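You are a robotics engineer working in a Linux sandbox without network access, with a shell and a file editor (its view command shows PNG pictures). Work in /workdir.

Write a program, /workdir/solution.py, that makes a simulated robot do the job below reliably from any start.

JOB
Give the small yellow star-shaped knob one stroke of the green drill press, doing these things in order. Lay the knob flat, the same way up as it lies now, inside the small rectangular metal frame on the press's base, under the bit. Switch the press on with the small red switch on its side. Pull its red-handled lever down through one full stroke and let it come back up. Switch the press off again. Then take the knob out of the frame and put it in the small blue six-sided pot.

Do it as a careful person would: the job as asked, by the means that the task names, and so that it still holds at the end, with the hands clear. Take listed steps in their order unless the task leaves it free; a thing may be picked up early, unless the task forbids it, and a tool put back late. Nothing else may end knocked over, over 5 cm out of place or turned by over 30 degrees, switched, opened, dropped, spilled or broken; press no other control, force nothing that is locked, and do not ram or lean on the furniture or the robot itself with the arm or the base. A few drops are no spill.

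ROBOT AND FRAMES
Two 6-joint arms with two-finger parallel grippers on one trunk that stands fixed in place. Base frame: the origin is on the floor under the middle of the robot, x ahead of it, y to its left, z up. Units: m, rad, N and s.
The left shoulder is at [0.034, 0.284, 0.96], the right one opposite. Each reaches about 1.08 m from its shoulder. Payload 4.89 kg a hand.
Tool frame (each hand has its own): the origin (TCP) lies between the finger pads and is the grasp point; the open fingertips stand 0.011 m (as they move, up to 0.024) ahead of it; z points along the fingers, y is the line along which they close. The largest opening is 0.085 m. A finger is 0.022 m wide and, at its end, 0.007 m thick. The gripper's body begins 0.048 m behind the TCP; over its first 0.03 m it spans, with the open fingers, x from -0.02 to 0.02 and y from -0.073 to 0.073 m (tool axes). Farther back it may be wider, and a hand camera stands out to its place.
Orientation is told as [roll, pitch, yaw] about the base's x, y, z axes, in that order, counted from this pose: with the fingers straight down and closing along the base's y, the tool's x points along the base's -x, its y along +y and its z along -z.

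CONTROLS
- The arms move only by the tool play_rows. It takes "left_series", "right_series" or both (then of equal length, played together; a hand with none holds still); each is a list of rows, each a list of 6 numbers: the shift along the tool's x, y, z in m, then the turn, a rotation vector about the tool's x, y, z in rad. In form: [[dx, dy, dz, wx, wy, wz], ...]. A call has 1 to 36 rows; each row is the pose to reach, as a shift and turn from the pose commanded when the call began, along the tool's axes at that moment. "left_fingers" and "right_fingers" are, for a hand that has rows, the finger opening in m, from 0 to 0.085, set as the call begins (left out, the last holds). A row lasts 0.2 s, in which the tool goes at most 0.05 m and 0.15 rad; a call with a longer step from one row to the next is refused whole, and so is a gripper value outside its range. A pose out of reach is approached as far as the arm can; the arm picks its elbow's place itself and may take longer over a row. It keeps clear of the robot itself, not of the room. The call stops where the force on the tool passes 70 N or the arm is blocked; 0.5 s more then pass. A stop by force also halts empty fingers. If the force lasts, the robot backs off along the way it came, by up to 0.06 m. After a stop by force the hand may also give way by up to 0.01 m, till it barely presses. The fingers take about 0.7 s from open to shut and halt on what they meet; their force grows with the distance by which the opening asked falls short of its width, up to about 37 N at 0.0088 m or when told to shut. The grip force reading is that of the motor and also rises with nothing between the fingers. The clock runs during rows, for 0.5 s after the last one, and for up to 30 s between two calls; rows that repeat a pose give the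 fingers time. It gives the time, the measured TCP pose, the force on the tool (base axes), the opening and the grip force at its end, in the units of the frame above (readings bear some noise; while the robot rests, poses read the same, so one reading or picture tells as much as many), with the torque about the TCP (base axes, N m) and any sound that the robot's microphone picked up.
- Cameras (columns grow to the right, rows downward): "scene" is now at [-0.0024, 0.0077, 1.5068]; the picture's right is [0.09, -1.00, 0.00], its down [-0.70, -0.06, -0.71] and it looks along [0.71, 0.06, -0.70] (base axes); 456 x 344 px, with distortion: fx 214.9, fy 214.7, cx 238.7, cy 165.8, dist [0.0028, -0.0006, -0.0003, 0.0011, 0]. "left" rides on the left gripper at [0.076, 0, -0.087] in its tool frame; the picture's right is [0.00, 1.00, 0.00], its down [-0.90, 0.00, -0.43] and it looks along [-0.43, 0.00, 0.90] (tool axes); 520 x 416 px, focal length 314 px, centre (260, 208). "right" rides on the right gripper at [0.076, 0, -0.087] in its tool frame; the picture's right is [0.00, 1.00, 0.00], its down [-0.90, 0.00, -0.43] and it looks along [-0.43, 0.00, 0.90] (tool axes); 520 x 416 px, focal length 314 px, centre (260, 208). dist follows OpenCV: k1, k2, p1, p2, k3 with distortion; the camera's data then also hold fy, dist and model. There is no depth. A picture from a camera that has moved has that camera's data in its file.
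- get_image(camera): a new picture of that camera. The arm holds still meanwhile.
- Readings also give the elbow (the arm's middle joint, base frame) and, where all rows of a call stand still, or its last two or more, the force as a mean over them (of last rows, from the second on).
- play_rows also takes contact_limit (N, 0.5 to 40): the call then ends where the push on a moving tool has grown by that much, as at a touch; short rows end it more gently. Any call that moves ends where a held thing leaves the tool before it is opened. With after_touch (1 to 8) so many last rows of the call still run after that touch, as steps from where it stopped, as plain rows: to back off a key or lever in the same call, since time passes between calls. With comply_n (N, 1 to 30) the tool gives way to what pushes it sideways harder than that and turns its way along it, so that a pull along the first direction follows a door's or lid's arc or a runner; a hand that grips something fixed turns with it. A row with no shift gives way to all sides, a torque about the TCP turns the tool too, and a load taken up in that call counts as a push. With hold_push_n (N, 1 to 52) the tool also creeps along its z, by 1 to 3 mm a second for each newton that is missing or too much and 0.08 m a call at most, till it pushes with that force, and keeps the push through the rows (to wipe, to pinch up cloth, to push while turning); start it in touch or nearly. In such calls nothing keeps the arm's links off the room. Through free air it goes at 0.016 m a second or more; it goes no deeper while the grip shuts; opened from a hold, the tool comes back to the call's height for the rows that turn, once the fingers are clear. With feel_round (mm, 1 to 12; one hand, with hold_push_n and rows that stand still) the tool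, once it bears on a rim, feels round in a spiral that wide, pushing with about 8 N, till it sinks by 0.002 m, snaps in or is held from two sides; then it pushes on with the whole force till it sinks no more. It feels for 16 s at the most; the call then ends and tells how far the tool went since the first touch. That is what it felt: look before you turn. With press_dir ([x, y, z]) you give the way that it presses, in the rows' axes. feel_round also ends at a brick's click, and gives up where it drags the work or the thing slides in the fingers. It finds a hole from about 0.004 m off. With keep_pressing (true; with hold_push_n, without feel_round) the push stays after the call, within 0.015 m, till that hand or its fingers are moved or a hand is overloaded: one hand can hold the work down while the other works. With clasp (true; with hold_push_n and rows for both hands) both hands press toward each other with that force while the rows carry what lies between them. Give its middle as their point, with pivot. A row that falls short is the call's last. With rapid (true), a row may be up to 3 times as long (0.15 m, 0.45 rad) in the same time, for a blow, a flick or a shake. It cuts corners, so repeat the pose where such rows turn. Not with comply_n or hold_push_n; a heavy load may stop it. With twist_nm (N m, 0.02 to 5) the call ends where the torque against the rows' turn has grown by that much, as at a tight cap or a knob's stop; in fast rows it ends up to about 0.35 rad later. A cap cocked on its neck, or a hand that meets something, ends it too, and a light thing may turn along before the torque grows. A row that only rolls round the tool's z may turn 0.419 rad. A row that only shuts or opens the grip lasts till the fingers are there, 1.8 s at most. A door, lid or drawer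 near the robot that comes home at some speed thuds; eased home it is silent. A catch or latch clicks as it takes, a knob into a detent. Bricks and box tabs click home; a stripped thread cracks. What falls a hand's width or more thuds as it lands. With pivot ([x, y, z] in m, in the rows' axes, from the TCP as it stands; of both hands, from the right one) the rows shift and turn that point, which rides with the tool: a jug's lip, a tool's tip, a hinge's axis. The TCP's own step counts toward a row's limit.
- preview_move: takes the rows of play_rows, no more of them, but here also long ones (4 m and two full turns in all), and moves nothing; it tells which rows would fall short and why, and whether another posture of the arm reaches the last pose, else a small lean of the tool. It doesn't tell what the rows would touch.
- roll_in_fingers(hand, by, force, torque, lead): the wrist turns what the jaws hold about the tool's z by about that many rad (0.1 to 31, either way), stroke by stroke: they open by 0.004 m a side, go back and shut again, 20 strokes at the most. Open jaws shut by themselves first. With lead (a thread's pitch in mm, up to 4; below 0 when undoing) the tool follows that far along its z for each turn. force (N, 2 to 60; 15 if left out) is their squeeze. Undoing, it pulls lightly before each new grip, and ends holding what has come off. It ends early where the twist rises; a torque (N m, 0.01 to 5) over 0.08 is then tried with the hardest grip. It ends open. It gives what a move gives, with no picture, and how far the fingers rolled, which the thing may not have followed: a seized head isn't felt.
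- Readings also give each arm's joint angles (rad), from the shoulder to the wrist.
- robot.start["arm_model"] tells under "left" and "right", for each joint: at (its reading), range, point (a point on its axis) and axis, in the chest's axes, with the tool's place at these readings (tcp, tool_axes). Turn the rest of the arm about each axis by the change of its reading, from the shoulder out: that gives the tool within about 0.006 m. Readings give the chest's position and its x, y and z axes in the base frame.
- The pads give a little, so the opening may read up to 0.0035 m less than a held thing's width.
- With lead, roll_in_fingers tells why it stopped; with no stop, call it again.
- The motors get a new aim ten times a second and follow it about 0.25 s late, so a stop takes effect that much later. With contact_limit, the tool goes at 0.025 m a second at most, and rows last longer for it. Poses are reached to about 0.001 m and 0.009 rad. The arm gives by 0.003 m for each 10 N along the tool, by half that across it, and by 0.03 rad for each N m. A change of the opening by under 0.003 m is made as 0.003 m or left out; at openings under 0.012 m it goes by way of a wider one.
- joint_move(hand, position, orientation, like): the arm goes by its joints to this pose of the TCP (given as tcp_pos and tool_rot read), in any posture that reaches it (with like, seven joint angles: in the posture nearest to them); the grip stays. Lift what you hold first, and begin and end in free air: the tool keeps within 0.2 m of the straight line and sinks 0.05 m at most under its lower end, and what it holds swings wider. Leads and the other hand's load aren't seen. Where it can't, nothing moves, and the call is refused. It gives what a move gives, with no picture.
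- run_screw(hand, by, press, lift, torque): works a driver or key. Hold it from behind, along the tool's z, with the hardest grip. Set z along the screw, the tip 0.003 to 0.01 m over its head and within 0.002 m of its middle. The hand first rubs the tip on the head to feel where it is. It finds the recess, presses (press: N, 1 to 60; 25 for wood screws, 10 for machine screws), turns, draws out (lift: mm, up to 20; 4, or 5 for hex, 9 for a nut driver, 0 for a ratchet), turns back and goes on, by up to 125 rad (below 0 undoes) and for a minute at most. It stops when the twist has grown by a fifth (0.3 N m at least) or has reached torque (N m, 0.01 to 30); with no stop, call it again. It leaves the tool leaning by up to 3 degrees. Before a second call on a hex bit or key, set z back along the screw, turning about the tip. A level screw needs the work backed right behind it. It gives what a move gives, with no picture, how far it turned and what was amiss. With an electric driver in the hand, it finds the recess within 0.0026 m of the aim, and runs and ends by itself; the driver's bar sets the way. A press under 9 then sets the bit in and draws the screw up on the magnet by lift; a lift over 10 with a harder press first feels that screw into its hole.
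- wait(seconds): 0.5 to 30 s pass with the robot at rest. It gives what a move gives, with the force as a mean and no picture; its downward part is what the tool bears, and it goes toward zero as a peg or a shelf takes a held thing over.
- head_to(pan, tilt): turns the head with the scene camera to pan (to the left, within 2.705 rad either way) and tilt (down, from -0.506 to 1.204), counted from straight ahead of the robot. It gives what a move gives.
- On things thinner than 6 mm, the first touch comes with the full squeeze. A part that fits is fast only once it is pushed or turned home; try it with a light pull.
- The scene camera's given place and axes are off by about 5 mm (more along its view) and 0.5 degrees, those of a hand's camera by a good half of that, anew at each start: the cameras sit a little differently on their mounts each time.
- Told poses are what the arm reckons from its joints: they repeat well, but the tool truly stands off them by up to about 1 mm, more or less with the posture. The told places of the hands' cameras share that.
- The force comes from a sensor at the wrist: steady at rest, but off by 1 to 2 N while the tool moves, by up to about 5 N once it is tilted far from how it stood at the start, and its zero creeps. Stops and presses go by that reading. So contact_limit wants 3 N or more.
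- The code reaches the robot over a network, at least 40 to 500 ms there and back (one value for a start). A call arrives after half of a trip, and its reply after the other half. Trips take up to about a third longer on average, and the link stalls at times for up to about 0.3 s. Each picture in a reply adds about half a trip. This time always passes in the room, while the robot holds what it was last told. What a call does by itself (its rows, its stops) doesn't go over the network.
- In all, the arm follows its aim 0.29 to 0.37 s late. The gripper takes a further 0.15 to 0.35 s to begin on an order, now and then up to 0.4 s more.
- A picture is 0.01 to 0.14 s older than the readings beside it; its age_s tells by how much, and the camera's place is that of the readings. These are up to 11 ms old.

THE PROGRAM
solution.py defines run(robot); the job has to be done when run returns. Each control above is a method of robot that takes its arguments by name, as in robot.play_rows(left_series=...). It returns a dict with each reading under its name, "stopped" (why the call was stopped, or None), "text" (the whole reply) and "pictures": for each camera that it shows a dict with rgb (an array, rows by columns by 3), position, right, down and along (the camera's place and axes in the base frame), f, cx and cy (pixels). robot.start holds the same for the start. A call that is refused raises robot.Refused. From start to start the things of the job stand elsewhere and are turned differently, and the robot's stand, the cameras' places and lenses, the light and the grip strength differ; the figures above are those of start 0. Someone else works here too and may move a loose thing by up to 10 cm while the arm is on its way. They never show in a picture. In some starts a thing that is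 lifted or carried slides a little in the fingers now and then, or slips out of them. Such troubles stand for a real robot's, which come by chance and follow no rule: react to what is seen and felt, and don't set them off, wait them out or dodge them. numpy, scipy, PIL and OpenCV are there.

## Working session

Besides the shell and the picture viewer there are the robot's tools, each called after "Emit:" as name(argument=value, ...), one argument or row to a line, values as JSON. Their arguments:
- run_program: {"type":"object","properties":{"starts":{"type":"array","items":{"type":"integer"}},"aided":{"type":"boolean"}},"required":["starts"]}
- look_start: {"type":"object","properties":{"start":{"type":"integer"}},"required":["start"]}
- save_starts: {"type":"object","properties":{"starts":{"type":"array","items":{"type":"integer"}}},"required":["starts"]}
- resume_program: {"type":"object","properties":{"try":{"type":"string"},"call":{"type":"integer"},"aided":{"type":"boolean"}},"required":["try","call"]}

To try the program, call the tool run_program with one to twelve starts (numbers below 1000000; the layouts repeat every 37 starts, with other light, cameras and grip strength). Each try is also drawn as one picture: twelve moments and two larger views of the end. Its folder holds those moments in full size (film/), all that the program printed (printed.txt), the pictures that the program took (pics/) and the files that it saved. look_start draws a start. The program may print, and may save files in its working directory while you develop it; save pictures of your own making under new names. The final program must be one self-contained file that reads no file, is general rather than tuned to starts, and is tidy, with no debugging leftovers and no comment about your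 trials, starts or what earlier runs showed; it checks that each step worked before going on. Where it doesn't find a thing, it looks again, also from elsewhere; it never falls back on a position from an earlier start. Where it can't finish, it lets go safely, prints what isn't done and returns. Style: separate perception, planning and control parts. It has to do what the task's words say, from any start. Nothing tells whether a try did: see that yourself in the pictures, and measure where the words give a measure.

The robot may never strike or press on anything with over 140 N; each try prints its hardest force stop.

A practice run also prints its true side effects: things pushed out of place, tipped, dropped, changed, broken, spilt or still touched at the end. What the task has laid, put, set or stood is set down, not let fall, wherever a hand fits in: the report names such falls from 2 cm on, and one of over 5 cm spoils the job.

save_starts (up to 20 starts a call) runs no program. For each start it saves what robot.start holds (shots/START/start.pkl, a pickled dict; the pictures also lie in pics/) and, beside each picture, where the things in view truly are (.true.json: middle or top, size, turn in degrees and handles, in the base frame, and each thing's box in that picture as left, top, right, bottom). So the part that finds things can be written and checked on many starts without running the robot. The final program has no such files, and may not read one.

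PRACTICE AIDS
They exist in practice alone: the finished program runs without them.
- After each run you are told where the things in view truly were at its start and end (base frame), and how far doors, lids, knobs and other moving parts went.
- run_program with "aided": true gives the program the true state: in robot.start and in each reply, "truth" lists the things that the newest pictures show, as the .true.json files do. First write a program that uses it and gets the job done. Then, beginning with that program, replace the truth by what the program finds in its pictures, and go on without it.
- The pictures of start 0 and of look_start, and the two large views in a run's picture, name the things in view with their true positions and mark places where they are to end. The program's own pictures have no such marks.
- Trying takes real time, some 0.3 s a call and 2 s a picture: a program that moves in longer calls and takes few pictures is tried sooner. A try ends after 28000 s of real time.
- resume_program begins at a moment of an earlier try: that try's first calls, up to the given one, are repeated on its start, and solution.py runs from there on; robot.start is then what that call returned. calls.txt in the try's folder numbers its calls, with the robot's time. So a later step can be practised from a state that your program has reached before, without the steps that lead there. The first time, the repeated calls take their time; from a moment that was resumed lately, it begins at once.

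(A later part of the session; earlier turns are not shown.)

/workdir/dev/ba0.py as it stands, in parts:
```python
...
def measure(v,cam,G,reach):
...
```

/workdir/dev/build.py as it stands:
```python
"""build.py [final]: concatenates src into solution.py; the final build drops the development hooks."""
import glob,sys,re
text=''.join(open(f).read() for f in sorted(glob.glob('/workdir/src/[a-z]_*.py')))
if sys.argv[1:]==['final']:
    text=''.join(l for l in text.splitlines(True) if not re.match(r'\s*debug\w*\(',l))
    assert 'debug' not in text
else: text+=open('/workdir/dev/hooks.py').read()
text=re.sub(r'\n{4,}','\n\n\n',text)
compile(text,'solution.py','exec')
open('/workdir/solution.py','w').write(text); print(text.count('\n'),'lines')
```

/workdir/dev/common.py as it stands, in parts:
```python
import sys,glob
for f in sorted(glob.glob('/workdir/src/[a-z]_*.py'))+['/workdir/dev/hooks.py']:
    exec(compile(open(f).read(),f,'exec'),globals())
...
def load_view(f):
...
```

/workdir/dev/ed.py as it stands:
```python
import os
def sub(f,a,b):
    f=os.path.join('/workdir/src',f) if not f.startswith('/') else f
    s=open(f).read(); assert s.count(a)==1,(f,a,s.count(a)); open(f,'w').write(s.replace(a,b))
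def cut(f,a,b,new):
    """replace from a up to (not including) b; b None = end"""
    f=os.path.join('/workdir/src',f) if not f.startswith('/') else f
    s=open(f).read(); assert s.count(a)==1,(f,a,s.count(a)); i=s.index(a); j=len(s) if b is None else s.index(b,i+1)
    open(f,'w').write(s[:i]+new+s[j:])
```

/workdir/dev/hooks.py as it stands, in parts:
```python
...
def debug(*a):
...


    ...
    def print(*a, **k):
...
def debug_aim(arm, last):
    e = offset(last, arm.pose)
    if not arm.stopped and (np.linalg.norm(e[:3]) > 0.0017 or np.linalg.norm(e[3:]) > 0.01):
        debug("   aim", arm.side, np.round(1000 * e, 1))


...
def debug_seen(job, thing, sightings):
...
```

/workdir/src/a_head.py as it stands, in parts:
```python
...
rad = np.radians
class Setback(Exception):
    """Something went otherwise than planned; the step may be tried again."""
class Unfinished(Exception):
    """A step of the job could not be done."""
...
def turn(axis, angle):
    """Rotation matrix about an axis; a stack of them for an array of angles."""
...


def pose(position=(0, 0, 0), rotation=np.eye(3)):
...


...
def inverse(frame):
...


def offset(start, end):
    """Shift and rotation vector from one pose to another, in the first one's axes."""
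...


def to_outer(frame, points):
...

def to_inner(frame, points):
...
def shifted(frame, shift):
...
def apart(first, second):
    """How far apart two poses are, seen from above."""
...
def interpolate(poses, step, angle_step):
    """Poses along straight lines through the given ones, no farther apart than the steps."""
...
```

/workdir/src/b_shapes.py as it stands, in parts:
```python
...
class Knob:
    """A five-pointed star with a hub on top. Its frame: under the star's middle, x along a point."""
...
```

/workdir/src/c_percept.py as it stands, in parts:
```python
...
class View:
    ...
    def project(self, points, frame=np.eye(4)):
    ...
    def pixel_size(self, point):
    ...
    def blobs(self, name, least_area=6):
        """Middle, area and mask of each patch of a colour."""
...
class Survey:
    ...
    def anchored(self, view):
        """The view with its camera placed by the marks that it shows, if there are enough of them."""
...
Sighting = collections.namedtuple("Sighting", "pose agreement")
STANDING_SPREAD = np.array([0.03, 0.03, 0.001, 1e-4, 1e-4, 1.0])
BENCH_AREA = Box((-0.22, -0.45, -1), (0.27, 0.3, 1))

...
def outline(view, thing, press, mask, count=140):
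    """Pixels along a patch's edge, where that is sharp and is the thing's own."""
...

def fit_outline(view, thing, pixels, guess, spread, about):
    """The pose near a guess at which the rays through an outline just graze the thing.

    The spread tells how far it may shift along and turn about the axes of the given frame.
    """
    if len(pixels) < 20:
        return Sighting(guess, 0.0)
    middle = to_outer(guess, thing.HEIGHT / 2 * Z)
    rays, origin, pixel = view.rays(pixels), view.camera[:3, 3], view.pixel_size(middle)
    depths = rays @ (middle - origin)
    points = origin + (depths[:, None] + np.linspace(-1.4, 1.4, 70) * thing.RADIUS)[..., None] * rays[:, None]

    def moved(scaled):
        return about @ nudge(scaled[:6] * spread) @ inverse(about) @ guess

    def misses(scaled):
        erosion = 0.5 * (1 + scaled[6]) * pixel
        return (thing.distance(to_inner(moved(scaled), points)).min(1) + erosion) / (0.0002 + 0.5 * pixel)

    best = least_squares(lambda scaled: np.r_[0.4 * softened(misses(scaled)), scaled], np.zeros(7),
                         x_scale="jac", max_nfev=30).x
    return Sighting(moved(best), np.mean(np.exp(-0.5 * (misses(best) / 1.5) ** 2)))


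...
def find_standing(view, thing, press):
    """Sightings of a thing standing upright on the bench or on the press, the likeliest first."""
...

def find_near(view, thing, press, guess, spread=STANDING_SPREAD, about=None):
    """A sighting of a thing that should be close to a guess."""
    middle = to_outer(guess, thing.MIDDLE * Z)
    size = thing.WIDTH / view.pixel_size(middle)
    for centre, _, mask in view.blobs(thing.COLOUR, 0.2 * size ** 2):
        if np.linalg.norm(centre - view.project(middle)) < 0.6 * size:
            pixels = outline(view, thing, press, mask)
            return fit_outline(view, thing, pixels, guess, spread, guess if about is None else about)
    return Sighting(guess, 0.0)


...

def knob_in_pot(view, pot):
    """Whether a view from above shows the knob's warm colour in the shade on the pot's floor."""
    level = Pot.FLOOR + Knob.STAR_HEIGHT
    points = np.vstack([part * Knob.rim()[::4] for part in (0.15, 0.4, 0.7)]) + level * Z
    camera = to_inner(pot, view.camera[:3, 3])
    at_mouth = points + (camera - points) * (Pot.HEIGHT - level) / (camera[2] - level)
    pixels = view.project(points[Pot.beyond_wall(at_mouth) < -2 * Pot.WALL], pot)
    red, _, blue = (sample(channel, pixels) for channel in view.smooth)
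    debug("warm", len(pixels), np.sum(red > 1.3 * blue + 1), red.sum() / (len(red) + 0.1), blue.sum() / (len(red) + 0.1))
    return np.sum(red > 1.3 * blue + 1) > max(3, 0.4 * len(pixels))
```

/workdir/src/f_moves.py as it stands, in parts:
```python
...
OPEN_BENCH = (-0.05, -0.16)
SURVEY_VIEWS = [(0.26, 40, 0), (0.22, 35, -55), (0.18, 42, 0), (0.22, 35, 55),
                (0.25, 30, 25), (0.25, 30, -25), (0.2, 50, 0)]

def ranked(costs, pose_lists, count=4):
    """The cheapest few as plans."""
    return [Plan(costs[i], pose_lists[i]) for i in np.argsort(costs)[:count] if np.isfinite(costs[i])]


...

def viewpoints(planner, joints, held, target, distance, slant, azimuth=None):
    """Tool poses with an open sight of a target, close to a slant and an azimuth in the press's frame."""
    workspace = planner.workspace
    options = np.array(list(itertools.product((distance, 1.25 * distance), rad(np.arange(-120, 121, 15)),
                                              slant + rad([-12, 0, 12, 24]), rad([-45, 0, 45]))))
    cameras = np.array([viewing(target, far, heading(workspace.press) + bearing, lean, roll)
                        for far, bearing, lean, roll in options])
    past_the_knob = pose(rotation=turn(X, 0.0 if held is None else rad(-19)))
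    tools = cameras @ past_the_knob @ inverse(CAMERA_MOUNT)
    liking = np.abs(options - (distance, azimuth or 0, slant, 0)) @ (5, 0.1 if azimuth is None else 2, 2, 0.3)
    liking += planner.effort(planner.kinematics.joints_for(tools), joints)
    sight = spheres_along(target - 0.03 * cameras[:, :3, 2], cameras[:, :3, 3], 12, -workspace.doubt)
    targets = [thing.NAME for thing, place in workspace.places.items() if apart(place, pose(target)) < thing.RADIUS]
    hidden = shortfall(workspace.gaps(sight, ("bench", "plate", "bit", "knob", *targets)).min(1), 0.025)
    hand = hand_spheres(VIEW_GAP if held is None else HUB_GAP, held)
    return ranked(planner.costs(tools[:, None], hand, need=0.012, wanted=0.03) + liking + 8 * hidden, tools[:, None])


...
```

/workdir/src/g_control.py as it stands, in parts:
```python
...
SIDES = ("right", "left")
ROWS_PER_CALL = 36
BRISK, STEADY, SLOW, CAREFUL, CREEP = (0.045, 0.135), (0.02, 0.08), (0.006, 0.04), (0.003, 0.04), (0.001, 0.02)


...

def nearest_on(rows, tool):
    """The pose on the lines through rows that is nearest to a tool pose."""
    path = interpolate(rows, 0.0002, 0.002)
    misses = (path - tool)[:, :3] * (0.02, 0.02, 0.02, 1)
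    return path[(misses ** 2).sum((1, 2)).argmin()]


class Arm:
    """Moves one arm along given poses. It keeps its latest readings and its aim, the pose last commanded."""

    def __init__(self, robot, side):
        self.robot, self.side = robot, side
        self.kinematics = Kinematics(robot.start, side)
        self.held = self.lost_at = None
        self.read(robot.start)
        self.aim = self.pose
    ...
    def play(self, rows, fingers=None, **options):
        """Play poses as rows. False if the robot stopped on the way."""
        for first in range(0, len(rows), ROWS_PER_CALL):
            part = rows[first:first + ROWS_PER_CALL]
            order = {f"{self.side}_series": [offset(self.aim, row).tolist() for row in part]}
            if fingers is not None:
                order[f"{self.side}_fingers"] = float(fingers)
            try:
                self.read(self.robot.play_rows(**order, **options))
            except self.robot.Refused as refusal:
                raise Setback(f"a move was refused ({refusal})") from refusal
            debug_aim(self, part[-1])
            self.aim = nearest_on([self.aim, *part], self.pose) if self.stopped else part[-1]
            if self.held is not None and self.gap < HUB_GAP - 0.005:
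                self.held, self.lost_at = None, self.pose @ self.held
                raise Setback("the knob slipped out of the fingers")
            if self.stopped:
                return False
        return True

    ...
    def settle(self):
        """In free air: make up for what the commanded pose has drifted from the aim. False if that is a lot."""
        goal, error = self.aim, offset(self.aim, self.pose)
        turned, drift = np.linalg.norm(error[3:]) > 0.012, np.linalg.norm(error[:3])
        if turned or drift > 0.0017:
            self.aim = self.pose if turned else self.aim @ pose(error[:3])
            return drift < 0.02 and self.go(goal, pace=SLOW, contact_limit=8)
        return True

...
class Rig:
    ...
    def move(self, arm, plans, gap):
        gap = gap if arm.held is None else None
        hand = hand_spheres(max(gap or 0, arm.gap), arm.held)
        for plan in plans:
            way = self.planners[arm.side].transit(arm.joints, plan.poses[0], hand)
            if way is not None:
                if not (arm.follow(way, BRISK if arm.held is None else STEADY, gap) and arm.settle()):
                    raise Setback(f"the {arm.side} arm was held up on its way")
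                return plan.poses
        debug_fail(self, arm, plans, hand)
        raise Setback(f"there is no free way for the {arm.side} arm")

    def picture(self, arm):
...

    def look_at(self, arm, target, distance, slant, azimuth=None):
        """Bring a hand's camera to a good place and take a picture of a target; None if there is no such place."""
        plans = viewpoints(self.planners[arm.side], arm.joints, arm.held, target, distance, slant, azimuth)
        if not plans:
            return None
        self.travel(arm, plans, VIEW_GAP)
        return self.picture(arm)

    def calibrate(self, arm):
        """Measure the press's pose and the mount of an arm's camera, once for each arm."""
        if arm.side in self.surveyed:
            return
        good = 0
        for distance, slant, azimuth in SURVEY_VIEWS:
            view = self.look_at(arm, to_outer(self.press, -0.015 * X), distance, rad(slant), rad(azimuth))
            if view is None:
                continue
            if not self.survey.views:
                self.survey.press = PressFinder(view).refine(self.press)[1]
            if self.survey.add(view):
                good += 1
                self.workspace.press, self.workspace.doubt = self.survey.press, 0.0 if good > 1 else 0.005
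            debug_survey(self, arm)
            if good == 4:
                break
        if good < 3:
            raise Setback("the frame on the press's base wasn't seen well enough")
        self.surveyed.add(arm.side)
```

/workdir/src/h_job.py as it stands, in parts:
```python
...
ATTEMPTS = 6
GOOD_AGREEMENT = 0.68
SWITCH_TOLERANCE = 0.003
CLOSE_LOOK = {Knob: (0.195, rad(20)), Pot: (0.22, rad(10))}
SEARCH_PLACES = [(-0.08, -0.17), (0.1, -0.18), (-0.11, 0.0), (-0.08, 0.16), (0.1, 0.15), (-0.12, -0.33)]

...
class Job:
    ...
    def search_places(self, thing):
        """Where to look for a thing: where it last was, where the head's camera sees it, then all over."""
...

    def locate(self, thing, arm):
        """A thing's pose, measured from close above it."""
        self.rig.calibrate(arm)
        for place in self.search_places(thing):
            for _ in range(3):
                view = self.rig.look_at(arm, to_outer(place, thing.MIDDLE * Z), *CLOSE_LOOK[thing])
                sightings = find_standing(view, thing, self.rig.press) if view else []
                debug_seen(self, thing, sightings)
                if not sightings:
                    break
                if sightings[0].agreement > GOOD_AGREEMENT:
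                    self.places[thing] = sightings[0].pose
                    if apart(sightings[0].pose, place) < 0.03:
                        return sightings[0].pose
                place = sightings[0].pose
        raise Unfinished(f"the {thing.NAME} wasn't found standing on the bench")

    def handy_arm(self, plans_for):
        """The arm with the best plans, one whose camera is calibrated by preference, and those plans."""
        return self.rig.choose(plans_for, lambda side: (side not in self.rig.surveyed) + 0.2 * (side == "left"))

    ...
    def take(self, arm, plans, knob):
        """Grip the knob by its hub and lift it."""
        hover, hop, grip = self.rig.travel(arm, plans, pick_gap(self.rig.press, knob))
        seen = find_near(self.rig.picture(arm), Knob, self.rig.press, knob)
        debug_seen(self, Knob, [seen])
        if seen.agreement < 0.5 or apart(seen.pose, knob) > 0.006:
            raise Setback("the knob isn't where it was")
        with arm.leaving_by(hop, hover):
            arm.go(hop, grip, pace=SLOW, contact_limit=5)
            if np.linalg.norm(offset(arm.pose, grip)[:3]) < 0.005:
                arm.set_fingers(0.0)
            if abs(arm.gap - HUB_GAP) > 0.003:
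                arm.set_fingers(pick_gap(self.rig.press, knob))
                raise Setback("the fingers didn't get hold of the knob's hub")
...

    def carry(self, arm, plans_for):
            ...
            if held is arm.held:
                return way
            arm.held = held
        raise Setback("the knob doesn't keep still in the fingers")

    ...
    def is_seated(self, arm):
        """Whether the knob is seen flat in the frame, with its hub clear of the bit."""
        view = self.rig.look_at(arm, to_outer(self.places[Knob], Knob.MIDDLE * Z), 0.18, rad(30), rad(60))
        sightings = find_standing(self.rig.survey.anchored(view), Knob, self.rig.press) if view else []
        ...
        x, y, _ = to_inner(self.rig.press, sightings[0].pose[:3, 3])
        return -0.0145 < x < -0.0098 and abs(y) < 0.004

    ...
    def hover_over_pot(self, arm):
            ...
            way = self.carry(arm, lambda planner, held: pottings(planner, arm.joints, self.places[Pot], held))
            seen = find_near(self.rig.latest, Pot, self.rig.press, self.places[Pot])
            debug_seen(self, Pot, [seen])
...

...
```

View /workdir/dev/m.png

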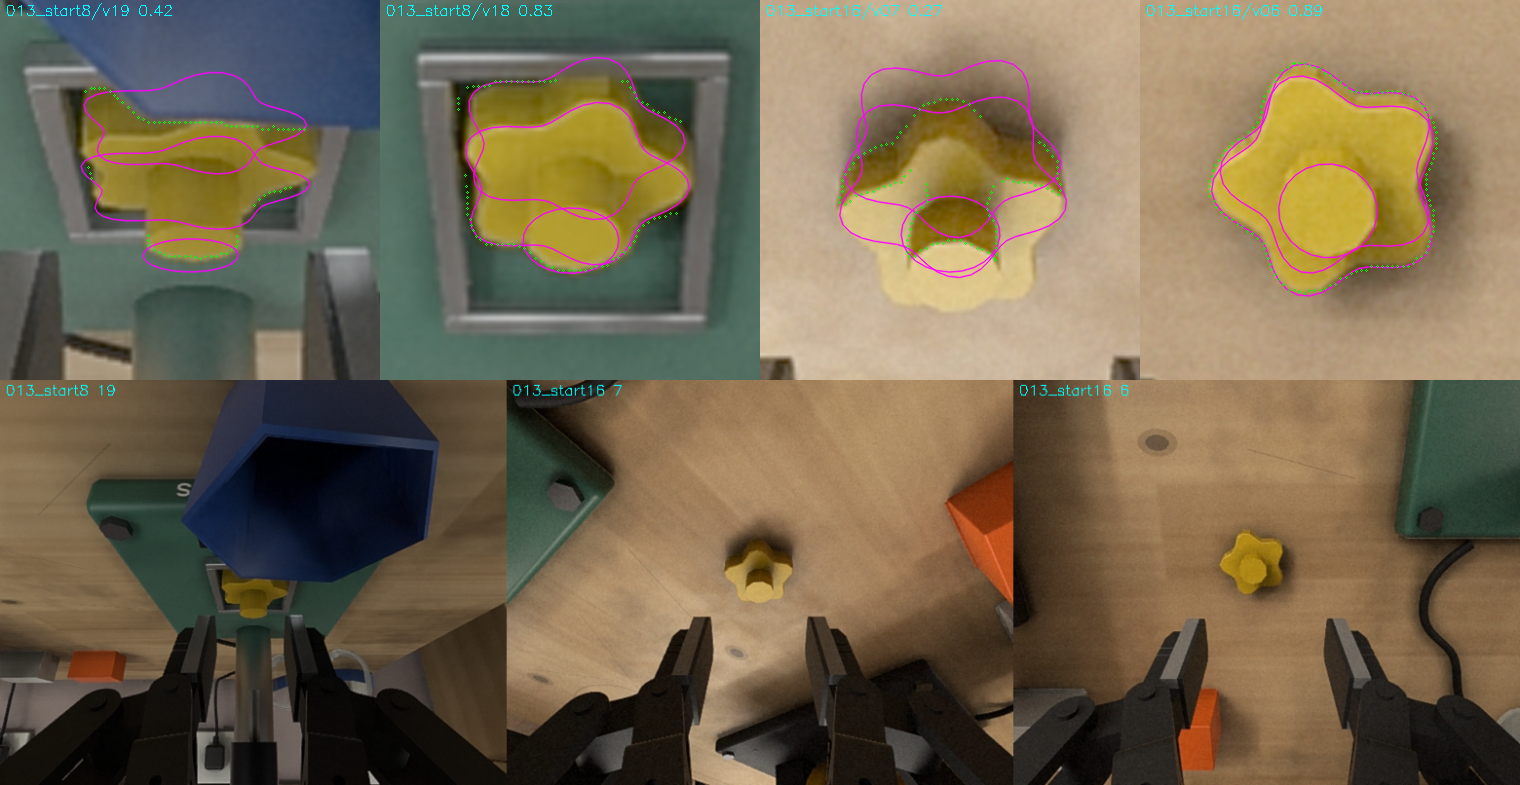

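```bash
cd /workdir/dev && python - <<'EOF'
from ed import *
sub('c_percept.py','''    middle = to_outer(guess, thing.HEIGHT / 2 * Z)
    rays, origin, pixel = view.rays(pixels), view.camera[:3, 3], view.pixel_size(middle)
    depths = rays @ (middle - origin)
    points = origin + (depths[:, None] + np.linspace(-1.4, 1.4, 70) * thing.RADIUS)[..., None] * rays[:, None]
''','''    points, pixel = points_on_rays(view, thing, pixels, guess), view.pixel_size(guess[:3, 3])
''')
sub('c_percept.py','def fit_outline(','''def points_on_rays(view, thing, pixels, place):
    """For each pixel, close points along the stretch of its ray that passes a thing."""
    rays, origin = view.rays(pixels), view.camera[:3, 3]
    depths = rays @ (to_outer(place, thing.HEIGHT / 2 * Z) - origin)
    return origin + (depths[:, None] + np.linspace(-1.4, 1.4, 70) * thing.RADIUS)[..., None] * rays[:, None]


def fit_outline(''')
cut('c_percept.py','def find_near','def knob_in_pot','''def patch_at(view, thing, place):
    """The mask of the patches of a thing's colour that lie where it should be seen."""
    middle = to_outer(place, thing.MIDDLE * Z)
    size = thing.WIDTH / view.pixel_size(middle)
    mask = np.zeros(view.rgb.shape[:2], bool)
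    for centre, _, patch in view.blobs(thing.COLOUR, 0.02 * size ** 2):
        if np.linalg.norm(centre - view.project(middle)) < 0.7 * size:
            mask |= patch
    return mask


def still_there(view, thing, place):
    """Whether a thing's colour is seen within its shape at a place. It may be partly hidden or in glare."""
    pixels = np.argwhere(patch_at(view, thing, place))[:, ::-1]
    if len(pixels) < 0.1 * (thing.WIDTH / view.pixel_size(place[:3, 3])) ** 2:
        return False
    points = points_on_rays(view, thing, pixels[::len(pixels) // 400 + 1], place)
    debug("still there", thing.NAME, len(pixels) / (thing.WIDTH / view.pixel_size(place[:3, 3])) ** 2, np.mean(thing.distance(to_inner(place, points)).min(1) < 0.002))
    return np.mean(thing.distance(to_inner(place, points)).min(1) < 0.002) > 0.93


def knob_in_hand(view, press, held):
    """The knob's pose in the tool's frame: as it was taken, unless the view shows that it has slid."""
    knob = view.tool @ held
    mask = patch_at(view, Knob, knob)
    if not mask.any():
        return held
    pixels = outline(view, Knob, press, mask)
    hub = pose(to_outer(knob, 0.8 * Knob.HEIGHT * Z),
               np.column_stack([np.cross(view.tool[:3, 1], knob[:3, 2]), view.tool[:3, 1], knob[:3, 2]]))

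    def fitted(pitch, spin):
        moved = hub @ pose(rotation=turn(Y, pitch) @ turn(Z, spin))
        return fit_outline(view, Knob, pixels, moved @ inverse(hub) @ knob, IN_HAND_SPREAD, moved)

    seen = fitted(0.0, 0.0)
    if seen.agreement < 0.65:
        turns = itertools.product(rad([-40, -20, 0, 20, 40]), rad([-24, 0, 24]))
        best = max((fitted(*angles) for angles in turns), key=agreement)
        seen = best if best.agreement > seen.agreement + 0.1 else seen
    change = offset(hub, seen.pose @ inverse(knob) @ hub)
    debug("in hand", seen.agreement, change)
    slid = seen.agreement > 0.5 and (np.abs(change[:5]) > (0.004, 0.003, 0.003, 0.1, 0.12)).any()
    return inverse(view.tool) @ seen.pose if slid else held


''')
sub('c_percept.py','BENCH_AREA =','IN_HAND_SPREAD = np.array([0.002, 0.001, 0.004, 0.01, 0.12, 0.2])\nBENCH_AREA =')
sub('g_control.py','''            self.aim = nearest_on([self.aim, *part], self.pose) if self.stopped else part[-1]
''','''            self.aim = stopped_at([self.aim, *part], self.pose) if self.stopped else part[-1]
''')
cut('g_control.py','def nearest_on','class Arm','''def stopped_at(rows, tool):
    """The pose commanded after a stop: on the rows' line, unless the tool stands turned away from that."""
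    path = interpolate(rows, 0.0002, 0.002)
    nearest = path[np.linalg.norm(path[:, :3, 3] - tool[:3, 3], axis=1).argmin()]
    return nearest if np.linalg.norm(offset(nearest, tool)[3:]) < POSE_SCATTER[1] else tool


''')
sub('g_control.py','''        turned, drift = np.linalg.norm(error[3:]) > 0.012, np.linalg.norm(error[:3])
        if turned or drift > 0.0017:
''','''        drift, turned = np.linalg.norm(error[:3]), np.linalg.norm(error[3:]) > POSE_SCATTER[1]
        if turned or drift > POSE_SCATTER[0]:
''')
sub('g_control.py','ROWS_PER_CALL = 36\n','ROWS_PER_CALL = 36\nPOSE_SCATTER = (0.0017, 0.01)\n')
sub('g_control.py','''        gap = gap if arm.held is None else None
''','''        arm.settle()
        gap = gap if arm.held is None else None
''')
sub('g_control.py','plans = viewpoints(self.planners[arm.side], arm.joints, arm.held, target, distance, slant, azimuth)',
 'plans = viewpoints(self.planners[arm.side], arm.joints, arm.held, target, look)')
sub('g_control.py','def look_at(self, arm, target, distance, slant, azimuth=None):','def look_at(self, arm, target, look):')
sub('g_control.py','''        for distance, slant, azimuth in SURVEY_VIEWS:
            view = self.look_at(arm, to_outer(self.press, -0.015 * X), distance, rad(slant), rad(azimuth))
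''','''        for look in SURVEY_LOOKS:
            view = self.look_at(arm, to_outer(self.press, -0.015 * X), look)
''')
cut('f_moves.py','SURVEY_VIEWS = [','def ranked','''
# A look is a camera's distance, its slant from straight down and its bearing to the press in degrees (None: any).
SURVEY_LOOKS = [(0.26, 40, 0), (0.22, 35, -55), (0.18, 42, 0), (0.22, 35, 55),
                (0.25, 30, 25), (0.25, 30, -25), (0.2, 50, 0)]
CLOSE_LOOKS = {Knob: [(0.195, 20, None), (0.19, 32, 60), (0.19, 32, -60), (0.2, 42, 0)],
               Pot: [(0.22, 10, None), (0.22, 12, 60), (0.22, 12, -60), (0.26, 20, 0)]}
SEAT_LOOKS = [(0.18, 30, 60), (0.18, 30, -60), (0.18, 35, 0)]


''')
cut('f_moves.py','def viewpoints(','    cameras = np.array([viewing','''def viewpoints(planner, joints, held, target, look):
    """Tool poses with an open sight of a target, close to a given look, the best first."""
    workspace = planner.workspace
    distance, slant, azimuth = look
    wish = np.array([distance, rad(azimuth or 0), rad(slant), 0])
    options = np.array(list(itertools.product((distance, 1.25 * distance), rad(np.arange(-120, 121, 15)),
                                              rad(slant + np.array([-12, 0, 12, 24])), rad([-45, 0, 45]))))
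''')
sub('f_moves.py','np.abs(options - (distance, azimuth or 0, slant, 0)) @','np.abs(options - wish) @')
sub('h_job.py','CLOSE_LOOK = {Knob: (0.195, rad(20)), Pot: (0.22, rad(10))}\n','')
cut('h_job.py','    def locate(','    def handy_arm','''    def measure(self, thing, arm, place, looks):
        """Look for a thing round a place, from more sides if it is seen poorly. Gives its pose or None."""
        for index, look in enumerate(looks):
            view = self.rig.look_at(arm, to_outer(place, thing.MIDDLE * Z), look)
            sightings = find_standing(self.rig.survey.anchored(view), thing, self.rig.press) if view else []
            debug_seen(self, thing, sightings)
            if sightings and sightings[0].agreement > GOOD_AGREEMENT:
                self.places[thing] = sightings[0].pose
                if apart(sightings[0].pose, place) < 0.03:
                    return sightings[0].pose
            if sightings:
                place = sightings[0].pose
            elif index > 0:
                break
        return None

    def locate(self, thing, arm):
        """A thing's pose, measured from close above it."""
        self.rig.calibrate(arm)
        for place in self.search_places(thing):
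            found = self.measure(thing, arm, place, CLOSE_LOOKS[thing])
            if found is not None:
                return found
        raise Unfinished(f"the {thing.NAME} wasn't found standing on the bench")

''')
cut('h_job.py','        seen = find_near(self.rig.picture(arm), Knob','            raise Setback("the knob isn','''        if not still_there(self.rig.picture(arm), Knob, knob):
''')
cut('h_job.py','        view = self.rig.look_at(arm, to_outer(self.places[Knob]','        return -0.0145','''        knob = self.measure(Knob, arm, self.places[Knob], SEAT_LOOKS)
        if knob is None:
            return False
        x, y, _ = to_inner(self.rig.press, knob[:3, 3])
''')
cut('h_job.py','            seen = find_near(self.rig.latest, Pot','                return way\n            arm.shift','''            if still_there(self.rig.latest, Pot, self.places[Pot]):
''')
sub('/workdir/dev/hooks.py','''    e = offset(last, arm.pose)
    if not arm.stopped and (np.linalg.norm(e[:3]) > 0.0017 or np.linalg.norm(e[3:]) > 0.01):''','''    e = offset(last, arm.pose)
    if not arm.stopped and (np.linalg.norm(e[:3]) > 0.004 or np.linalg.norm(e[3:]) > 0.015):''')
EOF
python - <<'EOF'
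from common import *
for f,th in [('013_start8/v19',Knob),('013_start16/v07',Knob),('013_start4/v07',Knob),('011_start0/v21',Knob),('011_start1/v21',Knob),('011_start0/v22',Pot),('011_start3/v22',Pot),('010_start0/v23',Pot)]:
    v,D=load_view(glob.glob('/workdir/runs/%s_*.pkl'%f)[0]); K=D['places'][th.NAME]
    import io,contextlib
    with contextlib.redirect_stdout(io.StringIO()) as o:
        r=[[int(still_there(v,th,shifted(K,d*a))) for a in (X,-X,Y,-Y)] for d in (0.003,0.006,0.01,0.02,0.04)]
    print(f,still_there(v,th,K),r)
EOF
python t_hand.py 010_start0/v22 011_start2/v22 | grep -v "rel tilt"; cd ..; python dev/build.py
```

```text
[  0.0 v0] still there knob 0.6496 1.0
013_start8/v19 True [[1, 1, 1, 1], [1, 1, 0, 0], [1, 1, 0, 0], [0, 0, 0, 0], [0, 0, 0, 0]]
[  0.0 v0] still there knob 0.536 1.0
013_start16/v07 True [[1, 1, 1, 1], [1, 0, 1, 0], [1, 0, 1, 0], [0, 0, 0, 0], [0, 0, 0, 0]]
[  0.0 v0] still there knob 0.9451 1.0
013_start4/v07 True [[1, 1, 1, 1], [1, 1, 0, 0], [0, 1, 0, 0], [0, 0, 0, 0], [0, 0, 0, 0]]
[  0.0 v0] still there knob 0.8906 1.0
011_start0/v21 True [[1, 1, 1, 1], [0, 0, 0, 1], [0, 0, 0, 0], [0, 0, 0, 0], [0, 0, 0, 0]]
[  0.0 v0] still there knob 0.8385 1.0
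011_start1/v21 True [[1, 1, 1, 1], [1, 1, 0, 0], [1, 1, 0, 0], [0, 0, 0, 0], [0, 0, 0, 0]]
[  0.0 v0] still there pot 0.71 1.0
011_start0/v22 True [[1, 1, 1, 1], [1, 1, 1, 0], [1, 1, 1, 0], [0, 0, 0, 0], [0, 0, 0, 0]]
[  0.0 v0] still there pot 0.8177 1.0
011_start3/v22 True [[1, 1, 1, 1], [1, 1, 1, 1], [0, 1, 0, 1], [0, 0, 0, 0], [0, 0, 0, 0]]
[  0.0 v0] still there pot 0.7578 1.0
010_start0/v23 True [[1, 1, 1, 1], [1, 1, 1, 1], [1, 1, 0, 0], [0, 0, 0, 0], [0, 0, 0, 0]]
[  0.0 v0] in hand 0.6679 [ 0.0003 -0.0011  0.0021  0.0619 -0.716  -0.1875]
[  0.0 v0] in hand 0.7265 [ 0.0003 -0.0006 -0.0011  0.0033  0.0274  0.1624]
1963 lines
```

```bash
cd /workdir/dev && python - <<'EOF'
from ed import *
cut('c_percept.py','def still_there','def knob_in_hand','''def still_there(view, thing, press, place):
    """Whether a thing is seen at a place. Partly hidden or in glare, its colour has to lie within its shape."""
    mask = patch_at(view, thing, place)
    if mask.sum() < 0.1 * (thing.WIDTH / view.pixel_size(place[:3, 3])) ** 2:
        return False
    seen = fit_outline(view, thing, outline(view, thing, press, mask), place, STANDING_SPREAD, place)
    pixels = np.argwhere(mask)[::mask.sum() // 400 + 1, ::-1]
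    within = thing.distance(to_inner(place, points_on_rays(view, thing, pixels, place))).min(1) < 0.002
    debug("still there", thing.NAME, seen.agreement, apart(seen.pose, place), within.mean())
    return apart(seen.pose, place) < 0.0045 if seen.agreement > GOOD_AGREEMENT else within.mean() > 0.93


''')
sub('h_job.py','GOOD_AGREEMENT = 0.68\n','')
sub('c_percept.py','STANDING_SPREAD = ','GOOD_AGREEMENT = 0.68\nSTANDING_SPREAD = ')
sub('h_job.py','still_there(self.rig.picture(arm), Knob, knob)','still_there(self.rig.picture(arm), Knob, self.rig.press, knob)')
sub('h_job.py','still_there(self.rig.latest, Pot, self.places[Pot])','still_there(self.rig.latest, Pot, self.rig.press, self.places[Pot])')
EOF
cd ..; python dev/build.py
```

```text
1965 lines
```

Emit:
run_program(
  starts=[118,119,120,121,122,124,125,127,131,133],
)

```text
start 118: the program ran to its end; ended at 243 s after 87 calls; force stops 0; side effects: none; picture: runs/014_start118/film.png
truly, at the start (base frame, m): printed star knob middle [0.677, -0.096, 0.752], turned 87.0 degrees; drill press jig top [0.647, 0.109, 0.76], turned -45.0 degrees; drill press power switch middle [0.678, 0.195, 0.935], slid to 0.0 (shut 0.0, open 0.014); drill press lever middle [0.675, 0.069, 1.029], turned to -0.0 degrees (shut 0.0, open 78.0); printed plant pot middle [0.602, 0.317, 0.768], turned 20.0 degrees
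truly, at the end (base frame, m): printed star knob middle [0.602, 0.319, 0.756], turned 22.0 degrees; drill press jig top [0.647, 0.109, 0.76], turned -45.0 degrees; drill press power switch middle [0.678, 0.195, 0.935], slid to -0.0 (shut 0.0, open 0.014); drill press lever middle [0.675, 0.069, 1.029], turned to -0.0 degrees (shut 0.0, open 78.0); printed plant pot middle [0.602, 0.318, 0.768], turned 22.0 degrees; model car middle [0.354, 0.877, 0.928], turned 105.0 degrees; red model car front wheels middle [0.365, 0.835, 0.913], turned to -0.0 degrees (shut 0.0, open 360.0); filament spool middle [0.246, 0.997, 0.71], turned -39.0 degrees; filament spool middle [0.315, 0.928, 0.71], turned -83.0 degrees
truly, parts that move: drill press power switch slides from 0 (shut) to 14 (open) mm: 0 at the start, 0 to 14 on the way, -0 at the end; drill press lever turns from 0 (shut) to 78 (open) degrees: -0 at the start, -0 to 76.6 on the way, -0 at the end; red model car rear wheels turns from 0 (shut) to 360 (open) degrees: -0 at the start, -0 to -0 on the way, -0 at the end; red model car front wheels turns from 0 (shut) to 360 (open) degrees: -0 at the start, -0 to -0 on the way, -0 at the end; blue model car rear wheels turns from 0 (shut) to 360 (open) degrees: -0 at the start, -0 to -0 on the way, -0 at the end; drill press ram slides from 0 (shut) to 55 (open) mm: -0 at the start, -0 to 53.5 on the way, -0 at the end; drill press chuck turns from 0 (shut) to 360 (open) degrees: 0 at the start, 0 to 158057 on the way, 158057 at the end; disc sander disc turns from 0 (shut) to 360 (open) degrees: 0 at the start, 0 to 0 on the way, 0 at the end
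The job is done.

start 119: the program ran to its end; ended at 279 s after 125 calls; force stops 0; side effects: none; picture: runs/014_start119/film.png
truly, at the start (base frame, m): printed star knob middle [0.59, -0.178, 0.752], turned 19.0 degrees; drill press jig top [0.535, -0.03, 0.76], turned -90.0 degrees; drill press power switch middle [0.617, 0.009, 0.935], slid to 0.0 (shut 0.0, open 0.014); drill press lever middle [0.526, -0.079, 1.029], turned to -0.0 degrees (shut 0.0, open 78.0); printed plant pot middle [0.429, -0.015, 0.768], turned 172.0 degrees; drill press ram middle [0.537, -0.03, 0.943], slid to -0.0 (shut 0.0, open 0.055); drill press chuck middle [0.535, -0.03, 0.861], turned to 0.0 degrees (shut 0.0, open 360.0); disc sander disc middle [0.584, -0.43, 0.84], turned to 0.0 degrees (shut 0.0, open 360.0)
truly, at the end (base frame, m): printed star knob middle [0.424, -0.013, 0.756], turned 3.0 degrees; drill press jig top [0.535, -0.03, 0.76], turned -90.0 degrees; drill press power switch middle [0.617, 0.009, 0.935], slid to -0.0 (shut 0.0, open 0.014); drill press lever middle [0.526, -0.079, 1.029], turned to -0.0 degrees (shut 0.0, open 78.0); printed plant pot middle [0.424, -0.013, 0.768], turned 177.0 degrees; failed print middle [0.42, -0.75, 0.75], turned -90.0 degrees
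truly, parts that move: drill press power switch slides from 0 (shut) to 14 (open) mm: 0 at the start, 0 to 14 on the way, -0 at the end; drill press lever turns from 0 (shut) to 78 (open) degrees: -0 at the start, -0 to 76.6 on the way, -0 at the end; drill press ram slides from 0 (shut) to 55 (open) mm: -0 at the start, -0 to 53.5 on the way, -0 at the end; drill press chuck turns from 0 (shut) to 360 (open) degrees: 0 at the start, 0 to 114331 on the way, 114331 at the end; disc sander disc turns from 0 (shut) to 360 (open) degrees: 0 at the start, 0 to 0 on the way, 0 at the end
Setback: there is no free way for the right arm.
Setback: there is no free way for the right arm.
The job is done.

start 120: the program ran to its end; ended at 237 s after 82 calls; force stops 0; side effects: none; picture: runs/014_start120/film.png
truly, at the start (base frame, m): printed star knob middle [0.585, 0.029, 0.752], turned -66.0 degrees; drill press jig top [0.682, 0.074, 0.76], turned -45.0 degrees; drill press power switch middle [0.713, 0.159, 0.935], slid to 0.0 (shut 0.0, open 0.014); drill press lever middle [0.711, 0.033, 1.029], turned to -0.0 degrees (shut 0.0, open 78.0); printed plant pot middle [0.457, 0.116, 0.768], turned -83.0 degrees; drill press ram middle [0.683, 0.075, 0.943], slid to -0.0 (shut 0.0, open 0.055)
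truly, at the end (base frame, m): printed star knob middle [0.458, 0.116, 0.756], turned -20.0 degrees; drill press jig top [0.682, 0.074, 0.76], turned -45.0 degrees; drill press power switch middle [0.713, 0.159, 0.935], slid to -0.0 (shut 0.0, open 0.014); drill press lever middle [0.711, 0.033, 1.029], turned to -0.0 degrees (shut 0.0, open 78.0); printed plant pot middle [0.458, 0.115, 0.768], turned -82.0 degrees; filament spool middle [0.408, 0.836, 0.71], turned 43.0 degrees
truly, parts that move: drill press power switch slides from 0 (shut) to 14 (open) mm: 0 at the start, 0 to 14 on the way, -0 at the end; drill press lever turns from 0 (shut) to 78 (open) degrees: -0 at the start, -0 to 76.6 on the way, -0 at the end; drill press ram slides from 0 (shut) to 55 (open) mm: -0 at the start, -0 to 53.5 on the way, -0 at the end; drill press chuck turns from 0 (shut) to 360 (open) degrees: 0 at the start, 0 to 157237 on the way, 157237 at the end; disc sander disc turns from 0 (shut) to 360 (open) degrees: 0 at the start, 0 to 0 on the way, 0 at the end; red model car rear wheels turns from 0 (shut) to 360 (open) degrees: -0 at the start, -0 to -0 on the way, -0 at the end; red model car front wheels turns from 0 (shut) to 360 (open) degrees: -0 at the start, -0 to -0 on the way, -0 at the end
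The job is done.

start 121: the program ran to its end; ended at 216 s after 84 calls; force stops 0; side effects: none; picture: runs/014_start121/film.png
truly, at the start (base frame, m): printed star knob middle [0.749, -0.188, 0.752], turned 151.0 degrees; drill press jig top [0.718, 0.039, 0.76], turned -45.0 degrees; drill press power switch middle [0.748, 0.124, 0.935], slid to 0.0 (shut 0.0, open 0.014); drill press lever middle [0.746, -0.002, 1.029], turned to -0.0 degrees (shut 0.0, open 78.0); printed plant pot middle [0.588, 0.006, 0.768], turned 175.0 degrees; drill press ram middle [0.719, 0.04, 0.943], slid to -0.0 (shut 0.0, open 0.055); drill press chuck middle [0.718, 0.039, 0.861], turned to 0.0 degrees (shut 0.0, open 360.0)
truly, at the end (base frame, m): printed star knob middle [0.59, 0.005, 0.756], turned 168.0 degrees; drill press jig top [0.718, 0.039, 0.76], turned -45.0 degrees; drill press power switch middle [0.748, 0.124, 0.935], slid to -0.0 (shut 0.0, open 0.014); drill press lever middle [0.746, -0.002, 1.029], turned to -0.0 degrees (shut 0.0, open 78.0); printed plant pot middle [0.589, 0.006, 0.768], turned 175.0 degrees; model car middle [0.424, 0.806, 0.928], turned 105.0 degrees
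truly, parts that move: drill press power switch slides from 0 (shut) to 14 (open) mm: 0 at the start, 0 to 14 on the way, -0 at the end; drill press lever turns from 0 (shut) to 78 (open) degrees: -0 at the start, -0 to 76.6 on the way, -0 at the end; drill press ram slides from 0 (shut) to 55 (open) mm: -0 at the start, -0 to 53.5 on the way, -0 at the end; drill press chuck turns from 0 (shut) to 360 (open) degrees: 0 at the start, 0 to 158896 on the way, 158896 at the end; red model car front wheels turns from 0 (shut) to 360 (open) degrees: -0 at the start, -0 to -0 on the way, -0 at the end; disc sander disc turns from 0 (shut) to 360 (open) degrees: 0 at the start, 0 to 0 on the way, 0 at the end
The job is done.

start 122: the program ran to its end; ended at 220 s after 86 calls; force stops 0; side effects: none; picture: runs/014_start122/film.png
truly, at the start (base frame, m): printed star knob middle [0.747, -0.165, 0.752], turned 68.0 degrees; drill press jig top [0.824, -0.067, 0.76], turned -45.0 degrees; drill press power switch middle [0.854, 0.018, 0.935], slid to 0.0 (shut 0.0, open 0.014); drill press lever middle [0.852, -0.108, 1.029], turned to -0.0 degrees (shut 0.0, open 78.0); printed plant pot middle [0.8, 0.174, 0.768], turned 153.0 degrees; blue model car front wheels middle [0.693, 0.521, 0.913], turned to -0.0 degrees (shut 0.0, open 360.0)
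truly, at the end (base frame, m): printed star knob middle [0.8, 0.173, 0.756], turned 57.0 degrees; drill press jig top [0.824, -0.067, 0.76], turned -45.0 degrees; drill press power switch middle [0.854, 0.018, 0.935], slid to -0.0 (shut 0.0, open 0.014); drill press lever middle [0.852, -0.108, 1.029], turned to -0.0 degrees (shut 0.0, open 78.0); printed plant pot middle [0.8, 0.174, 0.768], turned 153.0 degrees
truly, parts that move: drill press power switch slides from 0 (shut) to 14 (open) mm: 0 at the start, 0 to 14 on the way, -0 at the end; drill press lever turns from 0 (shut) to 78 (open) degrees: -0 at the start, -0 to 76.6 on the way, -0 at the end; blue model car front wheels turns from 0 (shut) to 360 (open) degrees: -0 at the start, -0 to -0 on the way, -0 at the end; drill press ram slides from 0 (shut) to 55 (open) mm: -0 at the start, -0 to 53.5 on the way, -0 at the end; drill press chuck turns from 0 (shut) to 360 (open) degrees: 0 at the start, 0 to 154447 on the way, 154447 at the end; disc sander disc turns from 0 (shut) to 360 (open) degrees: 0 at the start, 0 to 0 on the way, 0 at the end
The job is done.

start 124: the program ran to its end; ended at 327 s after 137 calls; force stops 0; side effects: none; picture: runs/014_start124/film.png
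truly, at the start (base frame, m): printed star knob middle [0.785, -0.058, 0.752], turned 47.0 degrees; drill press jig top [0.612, 0.074, 0.76], turned -45.0 degrees; drill press power switch middle [0.642, 0.159, 0.935], slid to 0.0 (shut 0.0, open 0.014); drill press lever middle [0.64, 0.033, 1.029], turned to -0.0 degrees (shut 0.0, open 78.0); printed plant pot middle [0.602, 0.211, 0.768], turned -128.0 degrees; drill press ram middle [0.613, 0.075, 0.943], slid to -0.0 (shut 0.0, open 0.055); drill press chuck middle [0.612, 0.074, 0.861], turned to 0.0 degrees (shut 0.0, open 360.0)
truly, at the end (base frame, m): printed star knob middle [0.603, 0.211, 0.756], turned 14.0 degrees; drill press jig top [0.612, 0.074, 0.76], turned -45.0 degrees; drill press power switch middle [0.642, 0.159, 0.935], slid to -0.0 (shut 0.0, open 0.014); drill press lever middle [0.64, 0.033, 1.029], turned to -0.0 degrees (shut 0.0, open 78.0); printed plant pot middle [0.603, 0.211, 0.768], turned -128.0 degrees; filament spool middle [0.41, 0.762, 0.71], turned 125.0 degrees
truly, parts that move: drill press power switch slides from 0 (shut) to 14 (open) mm: 0 at the start, 0 to 14 on the way, -0 at the end; drill press lever turns from 0 (shut) to 78 (open) degrees: -0 at the start, -0 to 76.6 on the way, -0 at the end; drill press ram slides from 0 (shut) to 55 (open) mm: -0 at the start, -0 to 53.5 on the way, -0 at the end; drill press chuck turns from 0 (shut) to 360 (open) degrees: 0 at the start, 0 to 156837 on the way, 156837 at the end; blue model car rear wheels turns from 0 (shut) to 360 (open) degrees: -0 at the start, -0 to -0 on the way, -0 at the end; blue model car front wheels turns from 0 (shut) to 360 (open) degrees: -0 at the start, -0 to -0 on the way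, -0 at the end; disc sander disc turns from 0 (shut) to 360 (open) degrees: 0 at the start, 0 to 0 on the way, 0 at the end; red model car front wheels turns from 0 (shut) to 360 (open) degrees: -0 at the start, -0 to -0 on the way, -0 at the end
Setback: there is no free way for the right arm.
Setback: there is no free way for the right arm.
Setback: there is no free way for the right arm.
The job is done.

start 125: the program ran to its end; ended at 211 s after 84 calls; force stops 0; side effects: none; picture: runs/014_start125/film.png
truly, at the start (base frame, m): printed star knob middle [0.788, -0.168, 0.752], turned 96.0 degrees; drill press jig top [0.682, 0.074, 0.76], turned -45.0 degrees; drill press power switch middle [0.713, 0.159, 0.935], slid to 0.0 (shut 0.0, open 0.014); drill press lever middle [0.711, 0.033, 1.029], turned to -0.0 degrees (shut 0.0, open 78.0); printed plant pot middle [0.606, -0.023, 0.768], turned 72.0 degrees
truly, at the end (base frame, m): printed star knob middle [0.607, -0.023, 0.756], turned 53.0 degrees; drill press jig top [0.682, 0.074, 0.76], turned -45.0 degrees; drill press power switch middle [0.713, 0.159, 0.935], slid to -0.0 (shut 0.0, open 0.014); drill press lever middle [0.711, 0.033, 1.029], turned to -0.0 degrees (shut 0.0, open 78.0); printed plant pot middle [0.606, -0.024, 0.768], turned 72.0 degrees; filament spool middle [0.282, 0.962, 0.71], turned -39.0 degrees
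truly, parts that move: drill press power switch slides from 0 (shut) to 14 (open) mm: 0 at the start, 0 to 14 on the way, -0 at the end; drill press lever turns from 0 (shut) to 78 (open) degrees: -0 at the start, -0 to 76.6 on the way, -0 at the end; red model car rear wheels turns from 0 (shut) to 360 (open) degrees: -0 at the start, -0 to -0 on the way, -0 at the end; red model car front wheels turns from 0 (shut) to 360 (open) degrees: -0 at the start, -0 to -0 on the way, -0 at the end; drill press ram slides from 0 (shut) to 55 (open) mm: -0 at the start, -0 to 53.5 on the way, -0 at the end; drill press chuck turns from 0 (shut) to 360 (open) degrees: 0 at the start, 0 to 146466 on the way, 146466 at the end; disc sander disc turns from 0 (shut) to 360 (open) degrees: 0 at the start, 0 to 0 on the way, 0 at the end; disc sander power switch slides from 0 (shut) to 14 (open) mm: 0 at the start, 0 to 0 on the way, 0 at the end
The job is done.

start 127: the program ran to its end; ended at 250 s after 92 calls; force stops 0; side effects: none; picture: runs/014_start127/film.png
truly, at the start (base frame, m): printed star knob middle [0.527, -0.141, 0.752], turned 54.0 degrees; drill press jig top [0.385, 0.02, 0.76], turned -90.0 degrees; drill press power switch middle [0.467, 0.059, 0.935], slid to 0.0 (shut 0.0, open 0.014); drill press lever middle [0.376, -0.029, 1.029], turned to -0.0 degrees (shut 0.0, open 78.0); printed plant pot middle [0.338, 0.124, 0.768], turned -180.0 degrees; drill press ram middle [0.387, 0.02, 0.943], slid to -0.0 (shut 0.0, open 0.055); drill press chuck middle [0.385, 0.02, 0.861], turned to 0.0 degrees (shut 0.0, open 360.0); disc sander disc middle [0.434, -0.38, 0.84], turned to 0.0 degrees (shut 0.0, open 360.0)
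truly, at the end (base frame, m): printed star knob middle [0.339, 0.124, 0.756], turned -136.0 degrees; drill press jig top [0.385, 0.02, 0.76], turned -90.0 degrees; drill press power switch middle [0.467, 0.059, 0.935], slid to 0.0 (shut 0.0, open 0.014); drill press lever middle [0.376, -0.029, 1.029], turned to -0.0 degrees (shut 0.0, open 78.0); printed plant pot middle [0.338, 0.124, 0.768], turned 180.0 degrees; failed print middle [0.27, -0.82, 0.75], turned -40.0 degrees; failed print middle [0.27, -0.76, 0.75], turned -65.0 degrees; failed print middle [0.27, -0.7, 0.75], turned -90.0 degrees; plastic shredder flake drawer middle [0.426, -0.8, 0.766], slid to 0.0 (shut 0.0, open 0.085)
truly, parts that move: drill press power switch slides from 0 (shut) to 14 (open) mm: 0 at the start, 0 to 14 on the way, 0 at the end; drill press lever turns from 0 (shut) to 78 (open) degrees: -0 at the start, -0 to 76.5 on the way, -0 at the end; drill press ram slides from 0 (shut) to 55 (open) mm: -0 at the start, -0 to 53.4 on the way, -0 at the end; drill press chuck turns from 0 (shut) to 360 (open) degrees: 0 at the start, 0 to 129811 on the way, 129811 at the end; disc sander disc turns from 0 (shut) to 360 (open) degrees: 0 at the start, 0 to 0 on the way, 0 at the end; plastic shredder flake drawer slides from 0 (shut) to 85 (open) mm: 0 at the start, 0 to 0 on the way, 0 at the end
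The job is done.

start 131: the program ran to its end; ended at 209 s after 81 calls; force stops 0; side effects: none; picture: runs/014_start131/film.png
truly, at the start (base frame, m): printed star knob middle [0.73, 0.054, 0.752], turned -101.0 degrees; drill press jig top [0.541, 0.074, 0.76], turned -45.0 degrees; drill press power switch middle [0.572, 0.159, 0.935], slid to 0.0 (shut 0.0, open 0.014); drill press lever middle [0.569, 0.033, 1.029], turned to -0.0 degrees (shut 0.0, open 78.0); printed plant pot middle [0.351, 0.105, 0.768], turned -127.0 degrees; drill press ram middle [0.542, 0.075, 0.943], slid to -0.0 (shut 0.0, open 0.055); drill press chuck middle [0.541, 0.074, 0.861], turned to 0.0 degrees (shut 0.0, open 360.0)
truly, at the end (base frame, m): printed star knob middle [0.351, 0.105, 0.756], turned -98.0 degrees; drill press jig top [0.541, 0.074, 0.76], turned -45.0 degrees; drill press power switch middle [0.572, 0.159, 0.935], slid to -0.0 (shut 0.0, open 0.014); drill press lever middle [0.569, 0.033, 1.029], turned to -0.0 degrees (shut 0.0, open 78.0); printed plant pot middle [0.351, 0.106, 0.768], turned -126.0 degrees; filament spool middle [0.266, 0.836, 0.71], turned 43.0 degrees
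truly, parts that move: drill press power switch slides from 0 (shut) to 14 (open) mm: 0 at the start, 0 to 14 on the way, -0 at the end; drill press lever turns from 0 (shut) to 78 (open) degrees: -0 at the start, -0 to 76.6 on the way, -0 at the end; drill press ram slides from 0 (shut) to 55 (open) mm: -0 at the start, -0 to 53.5 on the way, -0 at the end; drill press chuck turns from 0 (shut) to 360 (open) degrees: 0 at the start, 0 to 142878 on the way, 142878 at the end; blue model car rear wheels turns from 0 (shut) to 360 (open) degrees: -0 at the start, -0 to -0 on the way, -0 at the end; blue model car front wheels turns from 0 (shut) to 360 (open) degrees: -0 at the start, -0 to -0 on the way, -0 at the end; disc sander disc turns from 0 (shut) to 360 (open) degrees: 0 at the start, 0 to 0 on the way, 0 at the end
The job is done.

start 133: the program ran to its end; ended at 219 s after 84 calls; force stops 0; side effects: none; picture: runs/014_start133/film.png
truly, at the start (base frame, m): printed star knob middle [0.711, -0.003, 0.752], turned 122.0 degrees; drill press jig top [0.612, 0.074, 0.76], turned -45.0 degrees; drill press power switch middle [0.642, 0.159, 0.935], slid to 0.0 (shut 0.0, open 0.014); drill press lever middle [0.64, 0.033, 1.029], turned to -0.0 degrees (shut 0.0, open 78.0); printed plant pot middle [0.47, 0.17, 0.768], turned -165.0 degrees; drill press ram middle [0.613, 0.075, 0.943], slid to -0.0 (shut 0.0, open 0.055)
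truly, at the end (base frame, m): printed star knob middle [0.47, 0.171, 0.756], turned 118.0 degrees; drill press jig top [0.612, 0.074, 0.76], turned -45.0 degrees; drill press power switch middle [0.642, 0.159, 0.935], slid to -0.0 (shut 0.0, open 0.014); drill press lever middle [0.64, 0.033, 1.029], turned to -0.0 degrees (shut 0.0, open 78.0); printed plant pot middle [0.469, 0.17, 0.768], turned -164.0 degrees; model car middle [0.46, 0.7, 0.928], turned 120.0 degrees
truly, parts that move: drill press power switch slides from 0 (shut) to 14 (open) mm: 0 at the start, 0 to 14 on the way, -0 at the end; drill press lever turns from 0 (shut) to 78 (open) degrees: -0 at the start, -0 to 76.6 on the way, -0 at the end; drill press ram slides from 0 (shut) to 55 (open) mm: -0 at the start, -0 to 53.5 on the way, -0 at the end; blue model car rear wheels turns from 0 (shut) to 360 (open) degrees: -0 at the start, -0 to -0 on the way, -0 at the end; drill press chuck turns from 0 (shut) to 360 (open) degrees: 0 at the start, 0 to 150194 on the way, 150194 at the end; disc sander disc turns from 0 (shut) to 360 (open) degrees: 0 at the start, 0 to 0 on the way, 0 at the end; red model car front wheels turns from 0 (shut) to 360 (open) degrees: -0 at the start, -0 to -0 on the way, -0 at the end; red model car rear wheels turns from 0 (shut) to 360 (open) degrees: -0 at the start, -0 to -0 on the way, -0 at the end
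The job is done.
```

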